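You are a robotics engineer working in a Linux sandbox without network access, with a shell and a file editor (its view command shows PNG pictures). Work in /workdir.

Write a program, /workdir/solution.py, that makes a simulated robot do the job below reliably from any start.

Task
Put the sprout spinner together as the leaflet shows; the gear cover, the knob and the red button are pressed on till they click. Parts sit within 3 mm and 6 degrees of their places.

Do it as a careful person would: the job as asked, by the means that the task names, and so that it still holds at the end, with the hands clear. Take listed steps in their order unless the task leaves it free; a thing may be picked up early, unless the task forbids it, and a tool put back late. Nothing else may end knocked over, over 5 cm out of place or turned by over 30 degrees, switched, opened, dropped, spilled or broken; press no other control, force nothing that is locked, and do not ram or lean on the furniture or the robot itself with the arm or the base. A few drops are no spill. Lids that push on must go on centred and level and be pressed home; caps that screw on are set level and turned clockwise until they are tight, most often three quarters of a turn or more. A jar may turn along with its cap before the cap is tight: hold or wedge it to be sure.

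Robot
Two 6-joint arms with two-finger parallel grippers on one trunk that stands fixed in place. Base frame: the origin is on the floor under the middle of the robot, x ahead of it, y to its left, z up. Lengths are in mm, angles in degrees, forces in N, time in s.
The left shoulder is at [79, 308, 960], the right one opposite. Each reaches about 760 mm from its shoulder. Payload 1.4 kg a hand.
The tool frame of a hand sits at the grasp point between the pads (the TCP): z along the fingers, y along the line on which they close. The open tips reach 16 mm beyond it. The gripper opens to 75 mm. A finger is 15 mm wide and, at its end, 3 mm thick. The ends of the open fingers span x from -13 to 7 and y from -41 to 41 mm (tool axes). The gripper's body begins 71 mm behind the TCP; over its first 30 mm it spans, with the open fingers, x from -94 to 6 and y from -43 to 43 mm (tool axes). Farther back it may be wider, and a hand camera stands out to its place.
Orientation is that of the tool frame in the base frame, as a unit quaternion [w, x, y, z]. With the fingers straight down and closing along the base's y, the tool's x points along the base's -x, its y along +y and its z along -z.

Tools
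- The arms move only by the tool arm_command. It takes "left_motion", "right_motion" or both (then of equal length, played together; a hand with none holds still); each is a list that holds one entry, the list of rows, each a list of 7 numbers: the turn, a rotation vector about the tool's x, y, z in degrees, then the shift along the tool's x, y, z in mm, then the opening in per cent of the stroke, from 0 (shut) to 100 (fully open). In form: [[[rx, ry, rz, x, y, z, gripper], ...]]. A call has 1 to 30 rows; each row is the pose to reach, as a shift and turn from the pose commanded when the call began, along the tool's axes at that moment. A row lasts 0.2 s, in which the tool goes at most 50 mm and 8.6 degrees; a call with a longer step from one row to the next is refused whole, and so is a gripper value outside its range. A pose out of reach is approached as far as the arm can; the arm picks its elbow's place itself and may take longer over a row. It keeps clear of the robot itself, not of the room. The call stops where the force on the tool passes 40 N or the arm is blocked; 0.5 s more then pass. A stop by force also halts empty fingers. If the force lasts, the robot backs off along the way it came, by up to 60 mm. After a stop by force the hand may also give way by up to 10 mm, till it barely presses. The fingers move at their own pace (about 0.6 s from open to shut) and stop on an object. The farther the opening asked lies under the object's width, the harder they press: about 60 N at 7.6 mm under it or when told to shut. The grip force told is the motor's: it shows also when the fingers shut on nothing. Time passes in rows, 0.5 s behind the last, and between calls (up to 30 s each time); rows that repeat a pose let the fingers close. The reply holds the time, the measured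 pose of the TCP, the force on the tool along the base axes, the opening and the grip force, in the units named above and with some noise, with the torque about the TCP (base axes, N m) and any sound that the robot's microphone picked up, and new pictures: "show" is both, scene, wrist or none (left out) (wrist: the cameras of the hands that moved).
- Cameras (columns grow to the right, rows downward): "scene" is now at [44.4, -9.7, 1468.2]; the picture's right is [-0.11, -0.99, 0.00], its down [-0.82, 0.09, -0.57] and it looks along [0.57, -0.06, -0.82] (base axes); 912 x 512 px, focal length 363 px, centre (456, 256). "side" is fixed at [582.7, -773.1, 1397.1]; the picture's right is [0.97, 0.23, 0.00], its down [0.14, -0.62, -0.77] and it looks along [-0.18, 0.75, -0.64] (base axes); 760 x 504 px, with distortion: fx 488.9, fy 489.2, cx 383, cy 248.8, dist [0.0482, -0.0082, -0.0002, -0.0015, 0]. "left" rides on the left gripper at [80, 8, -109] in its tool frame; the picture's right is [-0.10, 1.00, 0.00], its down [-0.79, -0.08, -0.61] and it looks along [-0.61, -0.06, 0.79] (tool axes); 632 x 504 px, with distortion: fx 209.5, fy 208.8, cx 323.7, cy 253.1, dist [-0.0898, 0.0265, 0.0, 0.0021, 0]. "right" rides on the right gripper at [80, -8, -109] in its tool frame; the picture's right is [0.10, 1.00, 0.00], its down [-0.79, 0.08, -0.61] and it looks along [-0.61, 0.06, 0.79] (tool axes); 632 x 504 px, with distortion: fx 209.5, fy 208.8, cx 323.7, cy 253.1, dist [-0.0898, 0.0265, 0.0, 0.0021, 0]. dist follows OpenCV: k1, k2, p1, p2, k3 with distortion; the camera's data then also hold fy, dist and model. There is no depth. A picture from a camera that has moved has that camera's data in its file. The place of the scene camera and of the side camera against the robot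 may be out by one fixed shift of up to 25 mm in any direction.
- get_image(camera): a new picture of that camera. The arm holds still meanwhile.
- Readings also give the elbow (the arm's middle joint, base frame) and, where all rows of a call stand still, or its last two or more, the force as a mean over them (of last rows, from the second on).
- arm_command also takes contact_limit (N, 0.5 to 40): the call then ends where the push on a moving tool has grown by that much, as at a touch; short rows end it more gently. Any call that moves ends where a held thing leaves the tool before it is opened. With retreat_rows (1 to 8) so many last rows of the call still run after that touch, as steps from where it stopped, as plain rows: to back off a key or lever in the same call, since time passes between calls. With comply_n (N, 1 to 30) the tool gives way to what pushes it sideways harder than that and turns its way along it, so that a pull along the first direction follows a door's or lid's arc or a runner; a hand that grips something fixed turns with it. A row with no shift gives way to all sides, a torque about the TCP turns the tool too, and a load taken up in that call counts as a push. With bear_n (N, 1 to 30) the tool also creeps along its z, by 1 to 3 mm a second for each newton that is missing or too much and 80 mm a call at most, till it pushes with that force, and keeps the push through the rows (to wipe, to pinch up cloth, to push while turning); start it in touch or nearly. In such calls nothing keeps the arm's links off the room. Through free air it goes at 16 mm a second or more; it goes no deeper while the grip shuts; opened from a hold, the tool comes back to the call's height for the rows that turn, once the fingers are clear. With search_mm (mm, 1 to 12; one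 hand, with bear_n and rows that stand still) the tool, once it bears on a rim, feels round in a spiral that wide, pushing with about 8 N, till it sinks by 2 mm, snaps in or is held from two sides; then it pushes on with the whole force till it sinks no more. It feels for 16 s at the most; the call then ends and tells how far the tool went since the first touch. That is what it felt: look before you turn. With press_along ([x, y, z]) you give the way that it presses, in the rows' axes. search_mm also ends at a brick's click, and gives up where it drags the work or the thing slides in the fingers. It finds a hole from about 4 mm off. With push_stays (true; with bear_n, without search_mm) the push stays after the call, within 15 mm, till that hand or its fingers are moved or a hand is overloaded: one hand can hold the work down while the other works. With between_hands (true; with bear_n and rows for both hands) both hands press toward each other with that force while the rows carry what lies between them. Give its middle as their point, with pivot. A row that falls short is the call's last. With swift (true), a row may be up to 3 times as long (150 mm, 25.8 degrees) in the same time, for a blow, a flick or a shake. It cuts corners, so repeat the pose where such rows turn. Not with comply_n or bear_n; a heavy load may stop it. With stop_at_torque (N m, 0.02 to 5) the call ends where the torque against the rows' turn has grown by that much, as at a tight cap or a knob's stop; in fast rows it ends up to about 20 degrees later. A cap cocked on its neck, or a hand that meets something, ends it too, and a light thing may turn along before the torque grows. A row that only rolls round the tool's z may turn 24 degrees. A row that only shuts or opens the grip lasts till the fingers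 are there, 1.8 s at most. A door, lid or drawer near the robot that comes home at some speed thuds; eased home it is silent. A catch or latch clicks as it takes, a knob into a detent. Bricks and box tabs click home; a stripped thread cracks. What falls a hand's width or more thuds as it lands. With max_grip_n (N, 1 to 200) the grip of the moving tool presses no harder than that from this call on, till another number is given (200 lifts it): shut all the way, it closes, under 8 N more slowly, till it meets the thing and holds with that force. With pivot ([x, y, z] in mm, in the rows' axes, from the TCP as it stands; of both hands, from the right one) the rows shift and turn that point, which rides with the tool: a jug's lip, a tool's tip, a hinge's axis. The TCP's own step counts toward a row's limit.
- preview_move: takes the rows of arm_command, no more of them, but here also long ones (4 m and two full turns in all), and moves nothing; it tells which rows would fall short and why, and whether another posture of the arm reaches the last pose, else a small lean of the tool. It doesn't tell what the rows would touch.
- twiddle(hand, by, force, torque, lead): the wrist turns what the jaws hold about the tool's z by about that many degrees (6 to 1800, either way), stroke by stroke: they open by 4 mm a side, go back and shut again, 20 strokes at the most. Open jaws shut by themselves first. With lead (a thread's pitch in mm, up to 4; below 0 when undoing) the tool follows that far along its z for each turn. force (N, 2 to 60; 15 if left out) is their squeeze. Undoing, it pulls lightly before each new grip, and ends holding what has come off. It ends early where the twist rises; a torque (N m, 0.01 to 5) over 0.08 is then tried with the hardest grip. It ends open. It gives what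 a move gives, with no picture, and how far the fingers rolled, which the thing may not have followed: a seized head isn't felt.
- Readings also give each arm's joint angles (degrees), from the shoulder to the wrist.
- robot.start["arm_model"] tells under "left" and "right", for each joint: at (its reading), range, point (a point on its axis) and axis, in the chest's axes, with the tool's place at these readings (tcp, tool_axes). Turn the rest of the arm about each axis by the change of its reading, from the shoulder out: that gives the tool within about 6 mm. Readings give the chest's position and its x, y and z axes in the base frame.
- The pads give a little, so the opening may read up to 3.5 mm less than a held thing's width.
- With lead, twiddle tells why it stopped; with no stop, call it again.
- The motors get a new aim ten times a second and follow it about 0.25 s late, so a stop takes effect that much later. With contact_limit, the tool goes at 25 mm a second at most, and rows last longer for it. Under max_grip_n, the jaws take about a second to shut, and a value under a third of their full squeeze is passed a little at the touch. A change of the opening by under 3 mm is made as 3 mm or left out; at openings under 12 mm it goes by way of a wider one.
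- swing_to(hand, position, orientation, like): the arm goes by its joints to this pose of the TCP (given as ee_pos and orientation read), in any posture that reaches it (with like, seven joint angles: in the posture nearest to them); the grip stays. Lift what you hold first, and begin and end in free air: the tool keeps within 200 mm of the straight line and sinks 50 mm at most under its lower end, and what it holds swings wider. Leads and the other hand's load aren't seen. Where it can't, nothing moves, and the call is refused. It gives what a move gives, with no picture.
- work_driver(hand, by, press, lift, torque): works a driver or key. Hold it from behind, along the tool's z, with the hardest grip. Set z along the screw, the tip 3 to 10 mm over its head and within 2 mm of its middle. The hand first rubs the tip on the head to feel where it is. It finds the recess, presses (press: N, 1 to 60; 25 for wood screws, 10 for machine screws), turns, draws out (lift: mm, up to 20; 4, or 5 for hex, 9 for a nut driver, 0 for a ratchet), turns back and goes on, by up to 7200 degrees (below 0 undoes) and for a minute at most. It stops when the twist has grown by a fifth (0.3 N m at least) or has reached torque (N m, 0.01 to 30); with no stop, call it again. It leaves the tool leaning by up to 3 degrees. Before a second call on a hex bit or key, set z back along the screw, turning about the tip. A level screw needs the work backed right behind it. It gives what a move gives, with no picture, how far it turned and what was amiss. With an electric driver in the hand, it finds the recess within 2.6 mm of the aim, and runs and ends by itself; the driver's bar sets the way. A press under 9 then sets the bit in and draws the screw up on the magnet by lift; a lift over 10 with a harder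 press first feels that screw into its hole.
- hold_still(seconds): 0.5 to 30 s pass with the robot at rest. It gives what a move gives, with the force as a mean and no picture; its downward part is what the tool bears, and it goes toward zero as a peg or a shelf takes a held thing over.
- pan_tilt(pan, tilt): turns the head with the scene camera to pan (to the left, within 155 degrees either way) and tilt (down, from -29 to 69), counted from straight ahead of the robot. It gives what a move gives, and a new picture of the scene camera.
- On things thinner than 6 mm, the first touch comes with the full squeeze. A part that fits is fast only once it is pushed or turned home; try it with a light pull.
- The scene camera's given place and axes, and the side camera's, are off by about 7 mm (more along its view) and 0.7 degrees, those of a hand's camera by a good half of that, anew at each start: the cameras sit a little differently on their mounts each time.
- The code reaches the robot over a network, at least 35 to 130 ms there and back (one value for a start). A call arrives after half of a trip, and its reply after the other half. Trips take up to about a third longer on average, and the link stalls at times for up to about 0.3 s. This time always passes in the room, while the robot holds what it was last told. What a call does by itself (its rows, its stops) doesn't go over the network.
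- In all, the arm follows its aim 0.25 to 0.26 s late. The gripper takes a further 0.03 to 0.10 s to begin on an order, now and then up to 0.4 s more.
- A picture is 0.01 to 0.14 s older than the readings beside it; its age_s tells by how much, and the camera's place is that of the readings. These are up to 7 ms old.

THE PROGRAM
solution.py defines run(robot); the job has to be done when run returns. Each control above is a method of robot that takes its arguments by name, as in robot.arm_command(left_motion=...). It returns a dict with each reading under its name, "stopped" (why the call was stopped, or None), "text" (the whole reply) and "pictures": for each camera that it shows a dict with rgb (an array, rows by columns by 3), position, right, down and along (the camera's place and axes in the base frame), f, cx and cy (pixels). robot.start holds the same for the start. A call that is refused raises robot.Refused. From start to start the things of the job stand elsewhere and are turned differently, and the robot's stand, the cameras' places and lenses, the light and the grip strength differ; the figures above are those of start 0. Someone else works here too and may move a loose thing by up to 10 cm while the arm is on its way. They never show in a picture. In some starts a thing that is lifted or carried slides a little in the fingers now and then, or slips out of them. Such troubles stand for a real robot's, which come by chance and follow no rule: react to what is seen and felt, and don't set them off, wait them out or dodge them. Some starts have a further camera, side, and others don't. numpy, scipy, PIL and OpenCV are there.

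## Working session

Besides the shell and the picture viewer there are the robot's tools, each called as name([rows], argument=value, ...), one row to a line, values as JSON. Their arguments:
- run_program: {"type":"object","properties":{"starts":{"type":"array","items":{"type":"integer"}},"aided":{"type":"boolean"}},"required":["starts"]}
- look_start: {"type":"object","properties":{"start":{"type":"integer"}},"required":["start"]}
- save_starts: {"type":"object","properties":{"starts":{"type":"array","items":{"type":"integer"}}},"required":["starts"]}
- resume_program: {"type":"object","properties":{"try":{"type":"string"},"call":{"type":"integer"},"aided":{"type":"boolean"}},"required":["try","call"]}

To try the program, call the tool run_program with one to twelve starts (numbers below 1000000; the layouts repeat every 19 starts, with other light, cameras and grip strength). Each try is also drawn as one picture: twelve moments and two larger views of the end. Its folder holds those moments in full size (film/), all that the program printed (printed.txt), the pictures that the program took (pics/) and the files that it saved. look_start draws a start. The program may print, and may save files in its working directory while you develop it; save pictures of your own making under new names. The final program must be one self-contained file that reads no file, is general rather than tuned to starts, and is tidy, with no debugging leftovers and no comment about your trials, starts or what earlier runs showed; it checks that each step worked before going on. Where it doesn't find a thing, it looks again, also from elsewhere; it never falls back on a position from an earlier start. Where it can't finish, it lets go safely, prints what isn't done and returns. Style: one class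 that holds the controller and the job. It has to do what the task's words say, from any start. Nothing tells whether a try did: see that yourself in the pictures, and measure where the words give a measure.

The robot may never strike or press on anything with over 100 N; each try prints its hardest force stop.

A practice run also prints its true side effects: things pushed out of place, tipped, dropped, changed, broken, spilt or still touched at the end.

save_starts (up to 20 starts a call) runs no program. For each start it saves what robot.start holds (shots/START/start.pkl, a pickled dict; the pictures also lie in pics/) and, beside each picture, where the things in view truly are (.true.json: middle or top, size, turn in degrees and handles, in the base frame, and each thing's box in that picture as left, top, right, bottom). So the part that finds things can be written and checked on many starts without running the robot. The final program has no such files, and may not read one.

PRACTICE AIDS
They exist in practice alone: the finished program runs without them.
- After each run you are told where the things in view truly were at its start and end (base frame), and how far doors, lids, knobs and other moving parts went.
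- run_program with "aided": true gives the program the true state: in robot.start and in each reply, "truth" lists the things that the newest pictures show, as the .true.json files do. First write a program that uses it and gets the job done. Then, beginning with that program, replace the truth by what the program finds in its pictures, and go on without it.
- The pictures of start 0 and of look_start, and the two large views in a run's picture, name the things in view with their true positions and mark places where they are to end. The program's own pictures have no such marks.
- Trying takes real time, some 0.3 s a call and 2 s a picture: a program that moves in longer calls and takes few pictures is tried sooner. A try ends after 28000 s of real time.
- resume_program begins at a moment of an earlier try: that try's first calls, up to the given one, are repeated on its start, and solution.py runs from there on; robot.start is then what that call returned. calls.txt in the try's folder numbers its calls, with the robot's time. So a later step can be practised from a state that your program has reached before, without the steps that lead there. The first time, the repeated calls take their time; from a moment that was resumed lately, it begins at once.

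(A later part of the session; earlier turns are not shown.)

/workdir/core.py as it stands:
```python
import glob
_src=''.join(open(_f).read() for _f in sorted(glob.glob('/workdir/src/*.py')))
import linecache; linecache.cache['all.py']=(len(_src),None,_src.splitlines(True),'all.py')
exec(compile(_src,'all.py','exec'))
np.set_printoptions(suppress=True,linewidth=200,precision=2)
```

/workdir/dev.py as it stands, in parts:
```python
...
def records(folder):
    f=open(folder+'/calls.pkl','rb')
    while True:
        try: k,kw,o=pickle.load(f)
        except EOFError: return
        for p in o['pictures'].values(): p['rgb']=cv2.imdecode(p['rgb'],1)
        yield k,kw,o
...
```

run_program(starts=[0,1,2,3,4,5,6,7,8,9,10,11])

```text
start 0: the program ran to its end; ended at 143 s after 36 calls; force stops 0; side effects: none; picture: runs/008_start0/film.png
truly, at the start (base frame, mm): spinner bowl middle [589.0, -30.0, 799.0], turned 6.0 degrees; spinner basket middle [644.0, 160.0, 783.0], turned -90.0 degrees; drive plate middle [564.0, 300.0, 765.0], turned -90.0 degrees; spinner lid middle [620.0, -340.0, 763.0], turned 81.0 degrees; small gear middle [445.0, -163.0, 766.0], turned 157.0 degrees; large gear middle [479.0, -242.0, 771.0], turned -70.0 degrees; spinner crank middle [451.0, -334.0, 767.0], turned 52.0 degrees; gear cover middle [451.0, 188.0, 763.0], turned 103.0 degrees; crank knob middle [471.0, -428.0, 769.0], turned -27.0 degrees; brake button middle [470.0, 308.0, 763.0], turned -70.0 degrees; door lever middle [289.0, 622.0, 1021.0], turned to -0.0 degrees (shut 0.0, open 40.0); door middle [0.0, 622.0, 999.0], turned to 0.0 degrees (shut 0.0, open 100.0); spinner board middle [574.0, -30.0, 755.0], turned -90.0 degrees
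truly, at the end (base frame, mm): spinner bowl middle [589.0, -30.0, 799.0], turned 6.0 degrees; spinner basket middle [644.0, 160.0, 783.0], turned -90.0 degrees; drive plate middle [564.0, 300.0, 765.0], turned -90.0 degrees; spinner lid middle [620.0, -340.0, 763.0], turned 81.0 degrees; small gear middle [445.0, -163.0, 766.0], turned 157.0 degrees; large gear middle [479.0, -242.0, 771.0], turned -70.0 degrees; spinner crank middle [451.0, -334.0, 767.0], turned 52.0 degrees; gear cover middle [451.0, 188.0, 763.0], turned 103.0 degrees; crank knob middle [471.0, -428.0, 769.0], turned -27.0 degrees; brake button middle [470.0, 308.0, 763.0], turned -70.0 degrees; door lever middle [289.0, 622.0, 1021.0], turned to -0.0 degrees (shut 0.0, open 40.0)
truly, parts that move: door lever turns from 0 (shut) to 40 (open) degrees: -0 at the start, -0 to -0 on the way, -0 at the end; door turns from 0 (shut) to 100 (open) degrees: 0 at the start, 0 to 0 on the way, 0 at the end
36   place = self.spot(self.shoot("scene"), name, tried)
                      ~~~~~~~~~~^^^^^^^^^
  File "/workdir/dev.py", line 49, in shoot
    v=super().shoot(c); v.n=s.robot.n; s.dump('view',camera=c,frame=v.frame); return v
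  File "all.py", line 981, in shoot
    self.read(self.robot.get_image(camera=camera))
    ~~~~~~~~~^^^^^^^^^^^^^^^^^^^^^^^^^^^^^^^^^^^^^
  File "all.py", line 871, in read
    q, play = solve_arm(arm, self.told_pose(side)), self.nodes[side + " play"]
                             ~~~~~~~~~~~~~~^^^^^^
  File "all.py", line 865, in told_pose
    w, x, y, z = self.reply[side + "_orientation"]
                 ~~~~~~~~~~^^^^^^^^^^^^^^^^^^^^^^^
KeyError: 'left_orientation'

placed 0 calls 36

start 1: the program ran to its end; ended at 79 s after 21 calls; force stops 0; side effects: none; picture: runs/008_start1/film.png
truly, at the start (base frame, mm): spinner bowl middle [574.0, -30.0, 799.0], turned -90.0 degrees; spinner basket middle [583.0, 173.0, 783.0], turned 1.0 degrees; drive plate middle [429.0, 355.0, 765.0], turned -107.0 degrees; spinner lid middle [579.0, -265.0, 763.0], turned -90.0 degrees; small gear middle [442.0, -35.0, 766.0], turned -40.0 degrees; large gear middle [400.0, -333.0, 771.0], turned -61.0 degrees; spinner crank middle [534.0, -413.0, 767.0], turned -67.0 degrees; gear cover middle [426.0, 113.0, 763.0], turned 47.0 degrees; crank knob middle [474.0, -407.0, 769.0], turned 152.0 degrees; brake button middle [532.0, 266.0, 763.0], turned 12.0 degrees; door lever middle [239.0, 622.0, 1021.0], turned to -0.0 degrees (shut 0.0, open 40.0); door middle [-50.0, 622.0, 999.0], turned to 0.0 degrees (shut 0.0, open 100.0); checked napkin middle [570.0, -542.0, 761.0], its own corners [[577.0, -497.0, 741.0], [467.0, -520.0, 742.0], [595.0, -550.0, 780.0], [659.0, -596.0, 741.0]], 27% lying open
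truly, at the end (base frame, mm): spinner bowl middle [574.0, -30.0, 799.0], turned -90.0 degrees; spinner basket middle [583.0, 173.0, 783.0], turned 1.0 degrees; drive plate middle [429.0, 355.0, 765.0], turned -107.0 degrees; spinner lid middle [579.0, -265.0, 763.0], turned -90.0 degrees; small gear middle [442.0, -35.0, 766.0], turned -40.0 degrees; large gear middle [400.0, -333.0, 771.0], turned -61.0 degrees; spinner crank middle [534.0, -413.0, 767.0], turned -67.0 degrees; gear cover middle [426.0, 113.0, 763.0], turned 47.0 degrees; crank knob middle [474.0, -407.0, 769.0], turned 152.0 degrees; brake button middle [532.0, 266.0, 763.0], turned 12.0 degrees; door lever middle [239.0, 622.0, 1021.0], turned to -0.0 degrees (shut 0.0, open 40.0); checked napkin middle [570.0, -542.0, 761.0], its own corners [[577.0, -497.0, 741.0], [467.0, -520.0, 742.0], [595.0, -550.0, 780.0], [659.0, -596.0, 741.0]], 27% lying open
truly, parts that move: door lever turns from 0 (shut) to 40 (open) degrees: -0 at the start, -0 to -0 on the way, -0 at the end; door turns from 0 (shut) to 100 (open) degrees: 0 at the start, 0 to 0 on the way, 0 at the end
21   place = self.spot(self.shoot("scene"), name, tried)
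                      ~~~~~~~~~~^^^^^^^^^
  File "/workdir/dev.py", line 49, in shoot
    v=super().shoot(c); v.n=s.robot.n; s.dump('view',camera=c,frame=v.frame); return v
  File "all.py", line 981, in shoot
    self.read(self.robot.get_image(camera=camera))
    ~~~~~~~~~^^^^^^^^^^^^^^^^^^^^^^^^^^^^^^^^^^^^^
  File "all.py", line 871, in read
    q, play = solve_arm(arm, self.told_pose(side)), self.nodes[side + " play"]
                             ~~~~~~~~~~~~~~^^^^^^
  File "all.py", line 865, in told_pose
    w, x, y, z = self.reply[side + "_orientation"]
                 ~~~~~~~~~~^^^^^^^^^^^^^^^^^^^^^^^
KeyError: 'left_orientation'

placed 0 calls 21

start 2: the program ran to its end; ended at 96 s after 27 calls; force stops 3, the hardest at 42 N; side effects: none; picture: runs/008_start2/film.png
truly, at the start (base frame, mm): spinner bowl middle [524.0, -30.0, 799.0], turned -90.0 degrees; spinner basket middle [544.0, 160.0, 783.0], turned -90.0 degrees; drive plate middle [525.0, 348.0, 765.0], turned -128.0 degrees; spinner lid middle [529.0, -265.0, 763.0], turned -90.0 degrees; small gear middle [358.0, 123.0, 766.0], turned -57.0 degrees; large gear middle [403.0, -244.0, 771.0], turned -14.0 degrees; spinner crank middle [354.0, -347.0, 767.0], turned 171.0 degrees; gear cover middle [388.0, -27.0, 763.0], turned 9.0 degrees; crank knob middle [480.0, -407.0, 769.0], turned 13.0 degrees; brake button middle [390.0, 300.0, 763.0], turned -23.0 degrees; spinner board middle [474.0, -30.0, 755.0], turned -90.0 degrees
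truly, at the end (base frame, mm): spinner bowl middle [601.0, -47.0, 799.0], turned -89.0 degrees; spinner basket middle [544.0, 159.0, 783.0], turned -90.0 degrees; drive plate middle [483.0, 348.0, 765.0], turned -137.0 degrees; spinner lid middle [529.0, -266.0, 763.0], turned -90.0 degrees; small gear middle [358.0, 122.0, 766.0], turned -57.0 degrees; large gear middle [403.0, -245.0, 771.0], turned -14.0 degrees; spinner crank middle [354.0, -347.0, 767.0], turned 171.0 degrees; gear cover middle [388.0, -28.0, 763.0], turned 9.0 degrees; crank knob middle [480.0, -408.0, 769.0], turned 13.0 degrees; brake button middle [390.0, 299.0, 763.0], turned -23.0 degrees; door lever middle [189.0, 622.0, 1021.0], turned to -0.0 degrees (shut 0.0, open 40.0); checked napkin middle [520.0, -542.0, 761.0], its own corners [[527.0, -497.0, 741.0], [417.0, -520.0, 742.0], [545.0, -550.0, 780.0], [609.0, -596.0, 741.0]], 27% lying open
truly, parts that move: door lever turns from 0 (shut) to 40 (open) degrees: -0 at the start, -0 to -0 on the way, -0 at the end
17 the left arm was stopped: stopped in row 4 (left hand): the force on the tool passed its limit at 42 N (the readings are from after the stop); the commanded pose is now the measured one
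19 the left arm was stopped: stopped in row 3 (left hand): the force on the tool passed its limit at 42 N (the readings are from after the stop); the commanded pose is now the measured one
23 the right arm was stopped: stopped in row 18 (right hand): the force on the tool passed its limit at 40 N (the readings are from after the stop); the commanded pose is now the measured one
27   place = self.spot(self.shoot("scene"), name, tried)
                      ~~~~~~~~~~^^^^^^^^^
  File "/workdir/dev.py", line 49, in shoot
    v=super().shoot(c); v.n=s.robot.n; s.dump('view',camera=c,frame=v.frame); return v
  File "all.py", line 981, in shoot
    self.read(self.robot.get_image(camera=camera))
    ~~~~~~~~~^^^^^^^^^^^^^^^^^^^^^^^^^^^^^^^^^^^^^
  File "all.py", line 871, in read
    q, play = solve_arm(arm, self.told_pose(side)), self.nodes[side + " play"]
                             ~~~~~~~~~~~~~~^^^^^^
  File "all.py", line 865, in told_pose
    w, x, y, z = self.reply[side + "_orientation"]
                 ~~~~~~~~~~^^^^^^^^^^^^^^^^^^^^^^^
KeyError: 'left_orientation'

placed 0 calls 27

start 3: the program ran to its end; ended at 137 s after 34 calls; force stops 0; side effects: none; picture: runs/008_start3/film.png
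truly, at the start (base frame, mm): spinner bowl middle [574.0, 20.0, 799.0], turned -90.0 degrees; spinner basket middle [594.0, 210.0, 783.0], turned -90.0 degrees; drive plate middle [531.0, 382.0, 765.0], turned -70.0 degrees; spinner lid middle [579.0, -215.0, 763.0], turned -90.0 degrees; small gear middle [441.0, 79.0, 766.0], turned -60.0 degrees; large gear middle [421.0, -431.0, 755.0], turned -74.0 degrees; spinner crank middle [417.0, -294.0, 767.0], turned 87.0 degrees; gear cover middle [421.0, -34.0, 763.0], turned -15.0 degrees; crank knob middle [434.0, -194.0, 769.0], turned 169.0 degrees; brake button middle [401.0, 389.0, 763.0], turned 8.0 degrees; spinner board middle [524.0, 20.0, 755.0], turned -90.0 degrees
truly, at the end (base frame, mm): spinner bowl middle [574.0, 20.0, 799.0], turned -90.0 degrees; spinner basket middle [594.0, 210.0, 783.0], turned -90.0 degrees; drive plate middle [531.0, 382.0, 765.0], turned -70.0 degrees; spinner lid middle [579.0, -215.0, 763.0], turned -90.0 degrees; small gear middle [441.0, 79.0, 766.0], turned -60.0 degrees; large gear middle [421.0, -431.0, 755.0], turned -74.0 degrees; spinner crank middle [417.0, -294.0, 767.0], turned 87.0 degrees; gear cover middle [421.0, -34.0, 763.0], turned -15.0 degrees; crank knob middle [434.0, -194.0, 769.0], turned 169.0 degrees; brake button middle [401.0, 389.0, 763.0], turned 8.0 degrees; checked napkin middle [570.0, -492.0, 761.0], its own corners [[577.0, -447.0, 741.0], [467.0, -470.0, 742.0], [595.0, -500.0, 780.0], [659.0, -546.0, 741.0]], 27% lying open; door lever middle [239.0, 672.0, 1021.0], turned to -0.0 degrees (shut 0.0, open 40.0)
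truly, parts that move: door lever turns from 0 (shut) to 40 (open) degrees: -0 at the start, -0 to -0 on the way, -0 at the end
placed 0 calls 34

start 4: the program ran to its end; ended at 60 s after 17 calls; force stops 0; side effects: none; picture: runs/008_start4/film.png
truly, at the start (base frame, mm): spinner bowl middle [598.0, -35.0, 799.0], turned -24.0 degrees; spinner basket middle [651.0, 200.0, 783.0], turned -82.0 degrees; drive plate middle [562.0, 367.0, 765.0], turned 3.0 degrees; spinner lid middle [629.0, -265.0, 763.0], turned -90.0 degrees; small gear middle [449.0, 38.0, 766.0], turned 133.0 degrees; large gear middle [454.0, -276.0, 771.0], turned -62.0 degrees; spinner crank middle [444.0, -429.0, 767.0], turned 175.0 degrees; gear cover middle [497.0, 137.0, 763.0], turned -164.0 degrees; crank knob middle [555.0, -396.0, 769.0], turned 20.0 degrees; brake button middle [498.0, 261.0, 763.0], turned 8.0 degrees; door lever middle [289.0, 622.0, 1021.0], turned to -0.0 degrees (shut 0.0, open 40.0); door middle [0.0, 622.0, 999.0], turned to 0.0 degrees (shut 0.0, open 100.0); spinner board middle [574.0, -30.0, 755.0], turned -90.0 degrees
truly, at the end (base frame, mm): spinner bowl middle [598.0, -35.0, 799.0], turned -24.0 degrees; spinner basket middle [651.0, 200.0, 783.0], turned -82.0 degrees; drive plate middle [562.0, 367.0, 765.0], turned 3.0 degrees; spinner lid middle [629.0, -265.0, 763.0], turned -90.0 degrees; small gear middle [449.0, 38.0, 766.0], turned 133.0 degrees; large gear middle [454.0, -276.0, 771.0], turned -62.0 degrees; spinner crank middle [444.0, -429.0, 767.0], turned 175.0 degrees; gear cover middle [497.0, 137.0, 763.0], turned -164.0 degrees; crank knob middle [555.0, -396.0, 769.0], turned 20.0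 degrees; brake button middle [498.0, 261.0, 763.0], turned 8.0 degrees; door lever middle [289.0, 622.0, 1021.0], turned to -0.0 degrees (shut 0.0, open 40.0)
truly, parts that move: door lever turns from 0 (shut) to 40 (open) degrees: -0 at the start, -0 to -0 on the way, -0 at the end; door turns from 0 (shut) to 100 (open) degrees: 0 at the start, 0 to 0 on the way, 0 at the end
17   place = self.spot(self.shoot("scene"), name, tried)
                      ~~~~~~~~~~^^^^^^^^^
  File "/workdir/dev.py", line 49, in shoot
    v=super().shoot(c); v.n=s.robot.n; s.dump('view',camera=c,frame=v.frame); return v
  File "all.py", line 981, in shoot
    self.read(self.robot.get_image(camera=camera))
    ~~~~~~~~~^^^^^^^^^^^^^^^^^^^^^^^^^^^^^^^^^^^^^
  File "all.py", line 871, in read
    q, play = solve_arm(arm, self.told_pose(side)), self.nodes[side + " play"]
                             ~~~~~~~~~~~~~~^^^^^^
  File "all.py", line 865, in told_pose
    w, x, y, z = self.reply[side + "_orientation"]
                 ~~~~~~~~~~^^^^^^^^^^^^^^^^^^^^^^^
KeyError: 'left_orientation'

placed 0 calls 17

start 5: the program ran to its end; ended at 79 s after 21 calls; force stops 0; side effects: none; picture: runs/008_start5/film.png
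truly, at the start (base frame, mm): spinner bowl middle [571.0, -46.0, 799.0], turned -90.0 degrees; spinner basket middle [590.0, 144.0, 783.0], turned -90.0 degrees; drive plate middle [524.0, 312.0, 765.0], turned -89.0 degrees; spinner lid middle [594.0, -311.0, 763.0], turned 90.0 degrees; small gear middle [514.0, -176.0, 766.0], turned 34.0 degrees; large gear middle [463.0, -265.0, 771.0], turned 47.0 degrees; spinner crank middle [403.0, -354.0, 767.0], turned -152.0 degrees; gear cover middle [399.0, -9.0, 763.0], turned -30.0 degrees; crank knob middle [470.0, -395.0, 769.0], turned 132.0 degrees; brake button middle [400.0, 262.0, 763.0], turned 45.0 degrees; spinner board middle [521.0, -46.0, 755.0], turned -90.0 degrees; checked napkin middle [570.0, -542.0, 761.0], its own corners [[577.0, -497.0, 741.0], [467.0, -520.0, 742.0], [595.0, -550.0, 780.0], [659.0, -596.0, 741.0]], 27% lying open
truly, at the end (base frame, mm): spinner bowl middle [571.0, -46.0, 799.0], turned -90.0 degrees; spinner basket middle [588.0, 146.0, 783.0], turned -88.0 degrees; drive plate middle [524.0, 312.0, 765.0], turned -89.0 degrees; spinner lid middle [594.0, -311.0, 763.0], turned 90.0 degrees; small gear middle [514.0, -176.0, 766.0], turned 34.0 degrees; large gear middle [463.0, -265.0, 771.0], turned 47.0 degrees; spinner crank middle [403.0, -354.0, 767.0], turned -152.0 degrees; gear cover middle [399.0, -9.0, 763.0], turned -30.0 degrees; crank knob middle [470.0, -395.0, 769.0], turned 132.0 degrees; brake button middle [400.0, 262.0, 763.0], turned 45.0 degrees; door lever middle [239.0, 622.0, 1021.0], turned to -0.0 degrees (shut 0.0, open 40.0); checked napkin middle [570.0, -542.0, 761.0], its own corners [[577.0, -497.0, 741.0], [467.0, -520.0, 742.0],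 [595.0, -550.0, 780.0], [659.0, -596.0, 741.0]], 27% lying open
truly, parts that move: door lever turns from 0 (shut) to 40 (open) degrees: -0 at the start, -0 to -0 on the way, -0 at the end
21   place = self.spot(self.shoot("scene"), name, tried)
                      ~~~~~~~~~~^^^^^^^^^
  File "/workdir/dev.py", line 49, in shoot
    v=super().shoot(c); v.n=s.robot.n; s.dump('view',camera=c,frame=v.frame); return v
  File "all.py", line 981, in shoot
    self.read(self.robot.get_image(camera=camera))
    ~~~~~~~~~^^^^^^^^^^^^^^^^^^^^^^^^^^^^^^^^^^^^^
  File "all.py", line 871, in read
    q, play = solve_arm(arm, self.told_pose(side)), self.nodes[side + " play"]
                             ~~~~~~~~~~~~~~^^^^^^
  File "all.py", line 865, in told_pose
    w, x, y, z = self.reply[side + "_orientation"]
                 ~~~~~~~~~~^^^^^^^^^^^^^^^^^^^^^^^
KeyError: 'left_orientation'

placed 0 calls 21

start 6: the program ran to its end; ended at 60 s after 17 calls; force stops 0; side effects: none; picture: runs/008_start6/film.png
truly, at the start (base frame, mm): spinner bowl middle [574.0, -30.0, 799.0], turned -90.0 degrees; spinner basket middle [608.0, 153.0, 783.0], turned 95.0 degrees; drive plate middle [544.0, 394.0, 760.0], turned 56.0 degrees; spinner lid middle [579.0, -265.0, 763.0], turned -90.0 degrees; small gear middle [419.0, 98.0, 766.0], turned -156.0 degrees; large gear middle [439.0, -230.0, 771.0], turned -90.0 degrees; spinner crank middle [439.0, -321.0, 767.0], turned -90.0 degrees; gear cover middle [442.0, -75.0, 763.0], turned -6.0 degrees; crank knob middle [508.0, -417.0, 769.0], turned 138.0 degrees; brake button middle [654.0, 254.0, 763.0], turned 5.0 degrees; door lever middle [239.0, 622.0, 1021.0], turned to -0.0 degrees (shut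 0.0, open 40.0); door middle [-50.0, 622.0, 999.0], turned to 0.0 degrees (shut 0.0, open 100.0); checked napkin middle [570.0, -542.0, 761.0], its own corners [[577.0, -497.0, 741.0], [467.0, -520.0, 742.0], [595.0, -550.0, 780.0], [659.0, -596.0, 741.0]], 27% lying open
truly, at the end (base frame, mm): spinner bowl middle [574.0, -30.0, 799.0], turned -90.0 degrees; spinner basket middle [608.0, 153.0, 783.0], turned 95.0 degrees; drive plate middle [544.0, 394.0, 760.0], turned 56.0 degrees; spinner lid middle [579.0, -265.0, 763.0], turned -90.0 degrees; small gear middle [419.0, 98.0, 766.0], turned -156.0 degrees; large gear middle [439.0, -230.0, 771.0], turned -90.0 degrees; spinner crank middle [439.0, -321.0, 767.0], turned -90.0 degrees; gear cover middle [442.0, -75.0, 763.0], turned -6.0 degrees; crank knob middle [508.0, -417.0, 769.0], turned 138.0 degrees; brake button middle [654.0, 254.0, 763.0], turned 5.0 degrees; door lever middle [239.0, 622.0, 1021.0], turned to -0.0 degrees (shut 0.0, open 40.0); checked napkin middle [570.0, -542.0, 761.0], its own corners [[577.0, -497.0, 741.0], [467.0, -520.0, 742.0], [595.0, -550.0, 780.0], [659.0, -596.0, 741.0]], 27% lying open
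truly, parts that move: door lever turns from 0 (shut) to 40 (open) degrees: -0 at the start, -0 to -0 on the way, -0 at the end; door turns from 0 (shut) to 100 (open) degrees: 0 at the start, 0 to 0 on the way, 0 at the end
17   place = self.spot(self.shoot("scene"), name, tried)
                      ~~~~~~~~~~^^^^^^^^^
  File "/workdir/dev.py", line 49, in shoot
    v=super().shoot(c); v.n=s.robot.n; s.dump('view',camera=c,frame=v.frame); return v
  File "all.py", line 981, in shoot
    self.read(self.robot.get_image(camera=camera))
    ~~~~~~~~~^^^^^^^^^^^^^^^^^^^^^^^^^^^^^^^^^^^^^
  File "all.py", line 871, in read
    q, play = solve_arm(arm, self.told_pose(side)), self.nodes[side + " play"]
                             ~~~~~~~~~~~~~~^^^^^^
  File "all.py", line 865, in told_pose
    w, x, y, z = self.reply[side + "_orientation"]
                 ~~~~~~~~~~^^^^^^^^^^^^^^^^^^^^^^^
KeyError: 'left_orientation'

placed 0 calls 17

start 7: the program ran to its end; ended at 75 s after 19 calls; force stops 0; side effects: none; picture: runs/008_start7/film.png
truly, at the start (base frame, mm): spinner bowl middle [574.0, 20.0, 799.0], turned -90.0 degrees; spinner basket middle [570.0, 208.0, 783.0], turned -6.0 degrees; drive plate middle [478.0, 383.0, 765.0], turned 23.0 degrees; spinner lid middle [579.0, -215.0, 763.0], turned -90.0 degrees; small gear middle [376.0, -219.0, 766.0], turned 60.0 degrees; large gear middle [439.0, -180.0, 771.0], turned -90.0 degrees; spinner crank middle [464.0, -256.0, 767.0], turned 60.0 degrees; gear cover middle [414.0, 8.0, 763.0], turned 12.0 degrees; crank knob middle [479.0, -319.0, 769.0], turned 94.0 degrees; brake button middle [604.0, 385.0, 763.0], turned 179.0 degrees; door lever middle [239.0, 672.0, 1021.0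], turned to -0.0 degrees (shut 0.0, open 40.0); door middle [-50.0, 672.0, 999.0], turned to 0.0 degrees (shut 0.0, open 100.0); checked napkin middle [570.0, -492.0, 761.0], its own corners [[577.0, -447.0, 741.0], [467.0, -470.0, 742.0], [595.0, -500.0, 780.0], [659.0, -546.0, 741.0]], 27% lying open
truly, at the end (base frame, mm): spinner bowl middle [574.0, 20.0, 799.0], turned -90.0 degrees; spinner basket middle [570.0, 208.0, 783.0], turned -6.0 degrees; drive plate middle [478.0, 383.0, 765.0], turned 23.0 degrees; spinner lid middle [579.0, -215.0, 763.0], turned -90.0 degrees; small gear middle [376.0, -219.0, 766.0], turned 60.0 degrees; large gear middle [439.0, -180.0, 771.0], turned -90.0 degrees; spinner crank middle [464.0, -256.0, 767.0], turned 60.0 degrees; gear cover middle [414.0, 8.0, 763.0], turned 12.0 degrees; crank knob middle [479.0, -319.0, 769.0], turned 94.0 degrees; brake button middle [600.0, 381.0, 763.0], turned -172.0 degrees; door lever middle [239.0, 672.0, 1021.0], turned to -0.0 degrees (shut 0.0, open 40.0); checked napkin middle [570.0, -492.0, 761.0], its own corners [[577.0, -447.0, 741.0], [467.0, -470.0, 742.0], [595.0, -500.0, 780.0], [659.0, -546.0, 741.0]], 27% lying open
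truly, parts that move: door lever turns from 0 (shut) to 40 (open) degrees: -0 at the start, -0 to -0 on the way, -0 at the end; door turns from 0 (shut) to 100 (open) degrees: 0 at the start, 0 to 0 on the way, 0 at the end
19   place = self.spot(self.shoot("scene"), name, tried)
                      ~~~~~~~~~~^^^^^^^^^
  File "/workdir/dev.py", line 49, in shoot
    v=super().shoot(c); v.n=s.robot.n; s.dump('view',camera=c,frame=v.frame); return v
  File "all.py", line 981, in shoot
    self.read(self.robot.get_image(camera=camera))
    ~~~~~~~~~^^^^^^^^^^^^^^^^^^^^^^^^^^^^^^^^^^^^^
  File "all.py", line 871, in read
    q, play = solve_arm(arm, self.told_pose(side)), self.nodes[side + " play"]
                             ~~~~~~~~~~~~~~^^^^^^
  File "all.py", line 865, in told_pose
    w, x, y, z = self.reply[side + "_orientation"]
                 ~~~~~~~~~~^^^^^^^^^^^^^^^^^^^^^^^
KeyError: 'left_orientation'

placed 0 calls 19

start 8: the program ran to its end; ended at 64 s after 17 calls; force stops 0; side effects: none; picture: runs/008_start8/film.png
truly, at the start (base frame, mm): spinner bowl middle [624.0, 20.0, 799.0], turned -90.0 degrees; spinner basket middle [644.0, 210.0, 783.0], turned -90.0 degrees; drive plate middle [517.0, 399.0, 765.0], turned -132.0 degrees; spinner lid middle [627.0, -236.0, 763.0], turned 179.0 degrees; small gear middle [478.0, -51.0, 766.0], turned -109.0 degrees; large gear middle [446.0, -389.0, 767.0], turned 111.0 degrees; spinner crank middle [489.0, -271.0, 767.0], turned -90.0 degrees; gear cover middle [483.0, 120.0, 763.0], turned 110.0 degrees; crank knob middle [564.0, -342.0, 769.0], turned -113.0 degrees; brake button middle [678.0, 335.0, 763.0], turned -136.0 degrees; door lever middle [289.0, 672.0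, 1021.0], turned to -0.0 degrees (shut 0.0, open 40.0); door middle [0.0, 672.0, 999.0], turned to 0.0 degrees (shut 0.0, open 100.0); spinner board middle [574.0, 20.0, 755.0], turned -90.0 degrees
truly, at the end (base frame, mm): spinner bowl middle [624.0, 20.0, 799.0], turned -90.0 degrees; spinner basket middle [644.0, 210.0, 783.0], turned -90.0 degrees; drive plate middle [517.0, 399.0, 765.0], turned -132.0 degrees; spinner lid middle [627.0, -236.0, 763.0], turned 179.0 degrees; small gear middle [478.0, -51.0, 766.0], turned -109.0 degrees; large gear middle [446.0, -389.0, 767.0], turned 111.0 degrees; spinner crank middle [489.0, -271.0, 767.0], turned -90.0 degrees; gear cover middle [483.0, 120.0, 763.0], turned 110.0 degrees; crank knob middle [564.0, -342.0, 769.0], turned -113.0 degrees; brake button middle [678.0, 335.0, 763.0], turned -136.0 degrees; door lever middle [289.0, 672.0, 1021.0], turned to -0.0 degrees (shut 0.0, open 40.0)
truly, parts that move: door lever turns from 0 (shut) to 40 (open) degrees: -0 at the start, -0 to -0 on the way, -0 at the end; door turns from 0 (shut) to 100 (open) degrees: 0 at the start, 0 to 0 on the way, 0 at the end
17   place = self.spot(self.shoot("scene"), name, tried)
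                      ~~~~~~~~~~^^^^^^^^^
  File "/workdir/dev.py", line 49, in shoot
    v=super().shoot(c); v.n=s.robot.n; s.dump('view',camera=c,frame=v.frame); return v
  File "all.py", line 981, in shoot
    self.read(self.robot.get_image(camera=camera))
    ~~~~~~~~~^^^^^^^^^^^^^^^^^^^^^^^^^^^^^^^^^^^^^
  File "all.py", line 871, in read
    q, play = solve_arm(arm, self.told_pose(side)), self.nodes[side + " play"]
                             ~~~~~~~~~~~~~~^^^^^^
  File "all.py", line 865, in told_pose
    w, x, y, z = self.reply[side + "_orientation"]
                 ~~~~~~~~~~^^^^^^^^^^^^^^^^^^^^^^^
KeyError: 'left_orientation'

placed 0 calls 17

start 9: the program ran to its end; ended at 60 s after 17 calls; force stops 0; side effects: none; picture: runs/008_start9/film.png
truly, at the start (base frame, mm): spinner bowl middle [574.0, -80.0, 799.0], turned -90.0 degrees; spinner basket middle [594.0, 110.0, 783.0], turned -90.0 degrees; drive plate middle [490.0, 312.0, 765.0], turned -25.0 degrees; spinner lid middle [579.0, -315.0, 763.0], turned -90.0 degrees; small gear middle [377.0, -238.0, 766.0], turned -143.0 degrees; large gear middle [455.0, -284.0, 771.0], turned 113.0 degrees; spinner crank middle [416.0, -440.0, 767.0], turned -163.0 degrees; gear cover middle [394.0, -19.0, 763.0], turned -95.0 degrees; crank knob middle [410.0, -511.0, 753.0], turned 149.0 degrees; brake button middle [605.0, 211.0, 763.0], turned -71.0 degrees; door lever middle [239.0, 572.0, 1021.0], turned to -0.0 degrees (shut 0.0, open 40.0); door middle [-50.0, 572.0, 999.0], turned to 0.0 degrees (shut 0.0, open 100.0); spinner board middle [524.0, -80.0, 755.0], turned -90.0 degrees; checked napkin middle [570.0, -592.0, 761.0], its own corners [[577.0, -547.0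, 741.0], [467.0, -570.0, 742.0], [595.0, -600.0, 780.0], [659.0, -646.0, 741.0]], 27% lying open
truly, at the end (base frame, mm): spinner bowl middle [574.0, -80.0, 799.0], turned -90.0 degrees; spinner basket middle [594.0, 110.0, 783.0], turned -90.0 degrees; drive plate middle [490.0, 312.0, 765.0], turned -25.0 degrees; spinner lid middle [579.0, -315.0, 763.0], turned -90.0 degrees; small gear middle [377.0, -238.0, 766.0], turned -143.0 degrees; large gear middle [455.0, -284.0, 771.0], turned 113.0 degrees; spinner crank middle [416.0, -440.0, 767.0], turned -163.0 degrees; gear cover middle [394.0, -19.0, 763.0], turned -95.0 degrees; crank knob middle [410.0, -511.0, 753.0], turned 149.0 degrees; brake button middle [605.0, 211.0, 763.0], turned -71.0 degrees; door lever middle [239.0, 572.0, 1021.0], turned to -0.0 degrees (shut 0.0, open 40.0)
truly, parts that move: door lever turns from 0 (shut) to 40 (open) degrees: -0 at the start, -0 to -0 on the way, -0 at the end; door turns from 0 (shut) to 100 (open) degrees: 0 at the start, 0 to 0 on the way, 0 at the end
17   place = self.spot(self.shoot("scene"), name, tried)
                      ~~~~~~~~~~^^^^^^^^^
  File "/workdir/dev.py", line 49, in shoot
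    v=super().shoot(c); v.n=s.robot.n; s.dump('view',camera=c,frame=v.frame); return v
  File "all.py", line 981, in shoot
    self.read(self.robot.get_image(camera=camera))
    ~~~~~~~~~^^^^^^^^^^^^^^^^^^^^^^^^^^^^^^^^^^^^^
  File "all.py", line 871, in read
    q, play = solve_arm(arm, self.told_pose(side)), self.nodes[side + " play"]
                             ~~~~~~~~~~~~~~^^^^^^
  File "all.py", line 865, in told_pose
    w, x, y, z = self.reply[side + "_orientation"]
                 ~~~~~~~~~~^^^^^^^^^^^^^^^^^^^^^^^
KeyError: 'left_orientation'

placed 0 calls 17

start 10: the program ran to its end; ended at 143 s after 36 calls; force stops 0; side effects: none; picture: runs/008_start10/film.png
truly, at the start (base frame, mm): spinner bowl middle [572.0, 27.0, 799.0], turned -80.0 degrees; spinner basket middle [644.0, 210.0, 783.0], turned -90.0 degrees; drive plate middle [475.0, 343.0, 765.0], turned 13.0 degrees; spinner lid middle [629.0, -215.0, 763.0], turned -90.0 degrees; small gear middle [447.0, -100.0, 766.0], turned -14.0 degrees; large gear middle [486.0, -250.0, 771.0], turned -60.0 degrees; spinner crank middle [556.0, -356.0, 767.0], turned -9.0 degrees; gear cover middle [470.0, 206.0, 763.0], turned 85.0 degrees; crank knob middle [464.0, -371.0, 769.0], turned -2.0 degrees; brake button middle [660.0, 387.0, 763.0], turned 44.0 degrees; door lever middle [289.0, 672.0, 1021.0], turned to -0.0 degrees (shut 0.0, open 40.0); door middle [0.0, 672.0, 999.0], turned to 0.0 degrees (shut 0.0, open 100.0); checked napkin middle [620.0, -492.0, 761.0], its own corners [[627.0, -447.0, 741.0], [517.0, -470.0, 742.0], [645.0, -500.0, 780.0], [709.0, -546.0, 741.0]], 27% lying open
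truly, at the end (base frame, mm): spinner bowl middle [572.0, 27.0, 799.0], turned -80.0 degrees; spinner basket middle [644.0, 210.0, 783.0], turned -90.0 degrees; drive plate middle [475.0, 343.0, 765.0], turned 13.0 degrees; spinner lid middle [629.0, -215.0, 763.0], turned -90.0 degrees; small gear middle [447.0, -100.0, 766.0], turned -14.0 degrees; large gear middle [486.0, -250.0, 771.0], turned -60.0 degrees; spinner crank middle [556.0, -356.0, 767.0], turned -9.0 degrees; gear cover middle [470.0, 206.0, 763.0], turned 85.0 degrees; crank knob middle [464.0, -371.0, 769.0], turned -2.0 degrees; brake button middle [663.0, 387.0, 763.0], turned 42.0 degrees; door lever middle [289.0, 672.0, 1021.0], turned to -0.0 degrees (shut 0.0, open 40.0); checked napkin middle [621.0, -491.0, 761.0], its own corners [[628.0, -446.0, 741.0], [517.0, -470.0, 742.0], [645.0, -500.0, 779.0], [709.0, -546.0, 741.0]], 27% lying open
truly, parts that move: door lever turns from 0 (shut) to 40 (open) degrees: -0 at the start, -0 to -0 on the way, -0 at the end; door turns from 0 (shut) to 100 (open) degrees: 0 at the start, 0 to 0 on the way, 0 at the end
36   place = self.spot(self.shoot("scene"), name, tried)
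                      ~~~~~~~~~~^^^^^^^^^
  File "/workdir/dev.py", line 49, in shoot
    v=super().shoot(c); v.n=s.robot.n; s.dump('view',camera=c,frame=v.frame); return v
  File "all.py", line 981, in shoot
    self.read(self.robot.get_image(camera=camera))
    ~~~~~~~~~^^^^^^^^^^^^^^^^^^^^^^^^^^^^^^^^^^^^^
  File "all.py", line 871, in read
    q, play = solve_arm(arm, self.told_pose(side)), self.nodes[side + " play"]
                             ~~~~~~~~~~~~~~^^^^^^
  File "all.py", line 865, in told_pose
    w, x, y, z = self.reply[side + "_orientation"]
                 ~~~~~~~~~~^^^^^^^^^^^^^^^^^^^^^^^
KeyError: 'left_orientation'

placed 0 calls 36

start 11: the program ran to its end; ended at 144 s after 36 calls; force stops 0; side effects: none; picture: runs/008_start11/film.png
truly, at the start (base frame, mm): spinner bowl middle [624.0, 20.0, 799.0], turned -90.0 degrees; spinner basket middle [602.0, 205.0, 783.0], turned 10.0 degrees; drive plate middle [527.0, 386.0, 765.0], turned -49.0 degrees; spinner lid middle [629.0, -215.0, 763.0], turned -90.0 degrees; small gear middle [459.0, -20.0, 766.0], turned -116.0 degrees; large gear middle [508.0, -182.0, 771.0], turned -134.0 degrees; spinner crank middle [477.0, -243.0, 767.0], turned -5.0 degrees; gear cover middle [467.0, 86.0, 763.0], turned -18.0 degrees; crank knob middle [461.0, -414.0, 753.0], turned -58.0 degrees; brake button middle [657.0, 331.0, 763.0], turned 45.0 degrees; door lever middle [289.0, 672.0, 1021.0], turned to -0.0 degrees (shut 0.0, open 40.0); door middle [0.0, 672.0, 999.0], turned to 0.0 degrees (shut 0.0, open 100.0); spinner board middle [574.0, 20.0, 755.0], turned -90.0 degrees
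truly, at the end (base frame, mm): spinner bowl middle [624.0, 20.0, 799.0], turned -90.0 degrees; spinner basket middle [602.0, 205.0, 783.0], turned 10.0 degrees; drive plate middle [527.0, 386.0, 765.0], turned -49.0 degrees; spinner lid middle [629.0, -215.0, 763.0], turned -90.0 degrees; small gear middle [459.0, -20.0, 766.0], turned -116.0 degrees; large gear middle [508.0, -182.0, 771.0], turned -134.0 degrees; spinner crank middle [477.0, -243.0, 767.0], turned -5.0 degrees; gear cover middle [467.0, 86.0, 763.0], turned -18.0 degrees; crank knob middle [461.0, -414.0, 753.0], turned -58.0 degrees; brake button middle [657.0, 331.0, 763.0], turned 45.0 degrees; door lever middle [289.0, 672.0, 1021.0], turned to -0.0 degrees (shut 0.0, open 40.0); checked napkin middle [621.0, -491.0, 760.0], its own corners [[628.0, -446.0, 741.0], [517.0, -471.0, 743.0], [645.0, -500.0, 779.0], [709.0, -546.0, 741.0]], 27% lying open
truly, parts that move: door lever turns from 0 (shut) to 40 (open) degrees: -0 at the start, -0 to -0 on the way, -0 at the end; door turns from 0 (shut) to 100 (open) degrees: 0 at the start, 0 to 0 on the way, 0 at the end
36   place = self.spot(self.shoot("scene"), name, tried)
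                      ~~~~~~~~~~^^^^^^^^^
  File "/workdir/dev.py", line 49, in shoot
    v=super().shoot(c); v.n=s.robot.n; s.dump('view',camera=c,frame=v.frame); return v
  File "all.py", line 981, in shoot
    self.read(self.robot.get_image(camera=camera))
    ~~~~~~~~~^^^^^^^^^^^^^^^^^^^^^^^^^^^^^^^^^^^^^
  File "all.py", line 871, in read
    q, play = solve_arm(arm, self.told_pose(side)), self.nodes[side + " play"]
                             ~~~~~~~~~~~~~~^^^^^^
  File "all.py", line 865, in told_pose
    w, x, y, z = self.reply[side + "_orientation"]
                 ~~~~~~~~~~^^^^^^^^^^^^^^^^^^^^^^^
KeyError: 'left_orientation'

placed 0 calls 36
```

View /workdir/start0/pics/000_scene.png

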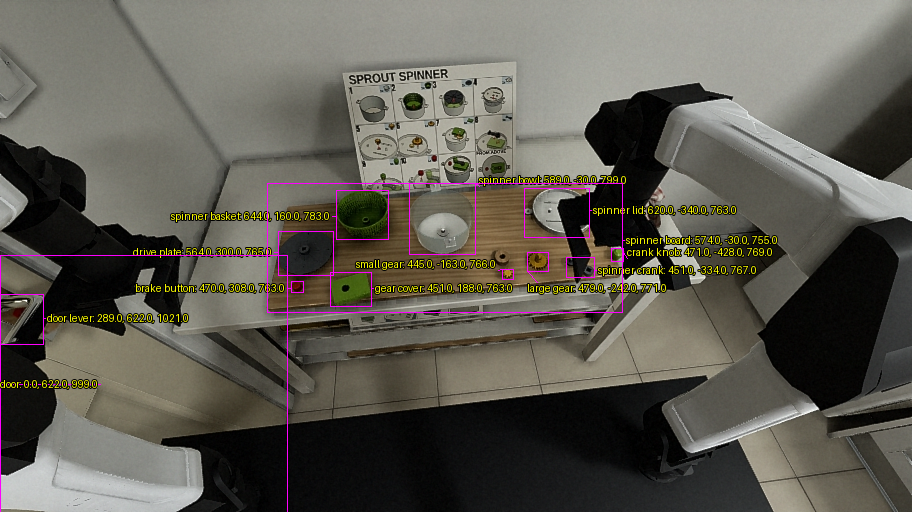

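```bash
cd /workdir
cut -c1-220 runs/008_start2/log.txt | head -70; python - <<'E'
from dev import *
for k,kw,o in records('runs/008_start1'):
    if k in('get_image','pan_tilt'): print(k,o.keys(),o['text'][:300],{a:b for a,b in list(o['pictures'].values())[0].items() if a!='rgb'})
E
```

```text
  1    !! None ["left joints allow a turn about the tool's z of: [120.0, -120.0]"]
  1 mount left 0.07 [  80.18    9.18 -109.98]
  2    !! None ["left joints allow a turn about the tool's z of: [120.0, -120.0]"]
  2    grip 45 w 44.9 f 0.1
  2 mount left 0.16 [  80.18    9.18 -109.98]
  3    !! None ["right joints allow a turn about the tool's z of: [120.0, -120.0]"]
  3 mount right 0.1 [  79.41   -7.56 -109.38]
  4    !! None ["right joints allow a turn about the tool's z of: [120.0, -120.0]"]
  4    grip 45 w 44.9 f 0.0
  4 mount right 0.14 [  79.41   -7.56 -109.38]
  5      track scene board OK q0.65 c1.00 s2 d[ 1.7 -3.7  2.1 -0.2 -0.5  0.3]
  5 board scene True (491.6 -31.9 758.6 y-0.3 t0.0) 
  5 spot lid [ 546. -272.  759.]
  5 spot bowl [540. -34. 759.]
  5 spot basket [579. 162. 759.]
  5 spot plate [544. 348. 759.]
  5 spot gear cover [390. -31. 759.]
  5 spot large gear [ 418. -245.  759.]
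  5 spot crank [ 545. -476.  759.]
  5 spot small gear [376. 121. 759.]
  5 spot knob [ 495. -412.  759.]
  5 spot button [409. 299. 759.]
  6    !! None ["left joints allow a turn about the tool's z of: [120.0, -130.0]"]
  6      track left board OK q0.38 c1.00 s22 d[ 1.6 17.6 18.8 -1.8 -0.7  0.6]
  6 board left True (513.6 -45.9 714.2 y-0.7 t0.0) [ 0.03 -1.03 -0.78 -3.62  6.29  0.4 ]
  7    !! None ["left joints allow a turn about the tool's z of: [160.0, -80.0]"]
  7      track left board OK q0.30 c1.00 s13 d[ 2.5 -6.9 -5.2  0.5  0.  -0.1]
  7 board left True (508.6 -42.4 717.4 y-0.8 t0.0) [ 0.21 -2.31 -1.5  -1.52  4.45  0.3 ]
  8    !! None ["left joints allow a turn about the tool's z of: [120.0, -110.0]"]
  8      track left board OK q0.12 c1.00 s3 d[ 4.2  2.9 -0.4  0.1  0.   0.2]
  8 board left False (508.6 -42.4 717.4 y-0.8 t0.0) [ 0.19 -2.27 -1.49 -1.5   4.45  0.34]
  8 IDENT basket True (533.8 112.0 808.8 y-7.3 t15.2) hull ['2.13 t110', '2.14 t35', '2.15 t130', '2.15 t23'] trials ['0.19 t103', '0.19 t33', '0.21 t126', '0.25 t15', '0.20 t64', '0.15 t160'] 1.1s
  8 IDENT plate False  hull [] trials [] 0.0s
  9    !! None ["left joints allow a turn about the tool's z of: [120.0, -120.0]"]
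 10    !! None ["right joints allow a turn about the tool's z of: [140.0, -100.0]"]
 10      track right board OK q0.66 c1.00 s14 d[ 2.2 11.8 16.9 -1.9  0.4  0.2]
 10 board right True (513.7 -33.8 706.7 y-0.3 t0.0) [-0.33 -1.24 -0.91 -1.2  -3.27  1.02]
 11    !! None ["right joints allow a turn about the tool's z of: [100.0, -140.0]"]
 11      track right board OK q0.39 c1.00 s15 d[-1.8 -7.4 -5.5  0.1  0.2  0.3]
 11 board right True (510.3 -35.8 708.3 y-0.3 t0.0) [-0.36 -2.06 -1.7  -0.03 -1.64  1.38]
 12    !! None ["right joints allow a turn about the tool's z of: [130.0, -110.0]"]
 12      track right board NO q0.02 c1.00 s0 d[-1.6  0.8 -0.4  0.  -0.1 -0.1]
 12 board right False (510.3 -35.8 708.3 y-0.3 t0.0) [-0.35 -2.03 -1.68 -0.02 -1.64  1.34]
 12    spin lid [ 68 -40 -36  64] [0.09 0.09 0.09 0.09]
 12 IDENT lid True (567.8 -273.0 708.8 y64.6 t0.2) hull [] trials ['0.09 t2'] 2.0s
 12    spin bowl [-38 -34 -30 -42] [0.09 0.08 0.07 0.07]
 12 IDENT bowl False  hull [] trials ['0.04 t0'] 1.2s
 12 IDENT gear cover False  hull [] trials [] 0.0s
 12 IDENT crank False  hull [] trials [] 0.0s
 13    !! None ["right joints allow a turn about the tool's z of: [120.0, -120.0]"]
 14    !! None ["left joints allow a turn about the tool's z of: [150.0, -90.0]"]
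 14      track left board NO q0.03 c1.00 s0 d[ 1.  -1.2  0.3  0.1  0.   0. ]
 14      track left basket NO -
 14      track left gear cover NO -
 15    !! None ["left joints allow a turn about the tool's z of: [80.0, -150.0]"]
 15      track left board NO q0.05 c1.00 s1 d[ 1.7 -4.9 -2.4  0.1  0.1  0.1]
 15      track left basket OK q0.14 c0.92 s4 d[ 0.9 -8.5 -4.7  0.3  0.2  0.6]
 15      track left gear cover NO -
 15    spin plate [-45 -40 -35 -30] [0. 0. 0. 0.]
 15 IDENT plate True (522.0 348.4 807.3 y-20.3 t175.0) hull ['2.03 t13', '2.04 t167', '2.07 t34', '2.08 t23'] trials ['0.10 t17', '0.11 t177', '0.08 t32', '0.09 t18', '0.09 t148', '0.08 t159'] 0.8s
 16    !! None ["left joints allow a turn about the tool's z of: [150.0, -90.0]"]
 16      track left board OK q0.15 c1.00 s1 d[ 0.5  1.2  0.5 -0.1  0.2 -0.2]
 16      track left plate OK q0.17 c0.81 s1 d[-0.6  0.9 -0.1  0.1  0.2  0.2]
 16      track left basket OK q0.13 c0.85 s1 d[-0.2  0.4 -1.  -0.2  0.1  0.3]
 17    !! stopped in row 4 (left hand): the force on the tool passed its limit at 42 N (the readings are from after the stop); the commanded pose is now the measured one ["left joints allow a turn about the tool's z of: 
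 17 >>> the left arm was stopped: stopped in row 4 (left hand): the force on the tool passed its limit at 42 N (the readings are from after the stop); the commanded pose is now the measured one
 18    !! None ["left joints allow a turn about the tool's z of: [150.0, -90.0]", 'stops so far: 1, the hardest at 42 N']
 18      track left board OK q0.16 c1.00 s7 d[ 0.2 -1.5 -1.5  0.2  0.2 -0.4]
 18      track left basket NO -
 18      track left gear cover NO q0.00 c0.00 s0 d[-0.8  1.8 -0.6  0.2  0.2  0.3]
pan_tilt dict_keys(['stopped', 'text', 't', 'left_ee_pos', 'left_orientation', 'left_wrist_force', 'left_torque', 'left_gripper_width', 'left_gripper_force', 'left_joint angles', 'left_elbow', 'right_ee_pos', 'right_orientation', 'right_wrist_force', 'right_torque', 'right_gripper_width', 'right_gripper_force', 'right_joint angles', 'right_elbow', 'chest position', 'chest axes', 'head pan, tilt', 'pictures']) t: 15.0
left_ee_pos: [399.2, 371.2, 1119.8]
left_orientation: [0.511, -0.073, 0.855, 0.046]
left_wrist_force: [0.9, 0.4, 1.1]
left_torque: [0.01, -0.02, 0.0]
left_gripper_width: 45.0
left_gripper_force: 0.0
left_joint angles: [-12.8, -23.8, 0.0, 111.3, 30.7, 87.7, -1.5]
left_elbow: [-24.0, 281.0, 12 {'position': array([  43.6,   -0.2, 1466.9]), 'right': array([-0., -1.,  0.]), 'down': array([-0.83,  0.  , -0.56]), 'along': array([ 0.56, -0.  , -0.83]), 'f': 382.4, 'cx': 456.0, 'cy': 256.0, 'age_s': 0.099}
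get_image dict_keys(['stopped', 'text', 'taken', 'pictures']) taken {'position': array([  43.6,   -0.2, 1466.9]), 'right': array([-0., -1.,  0.]), 'down': array([-0.83,  0.  , -0.56]), 'along': array([ 0.56, -0.  , -0.83]), 'f': 382.4, 'cx': 456.0, 'cy': 256.0, 'age_s': 0.097}
```

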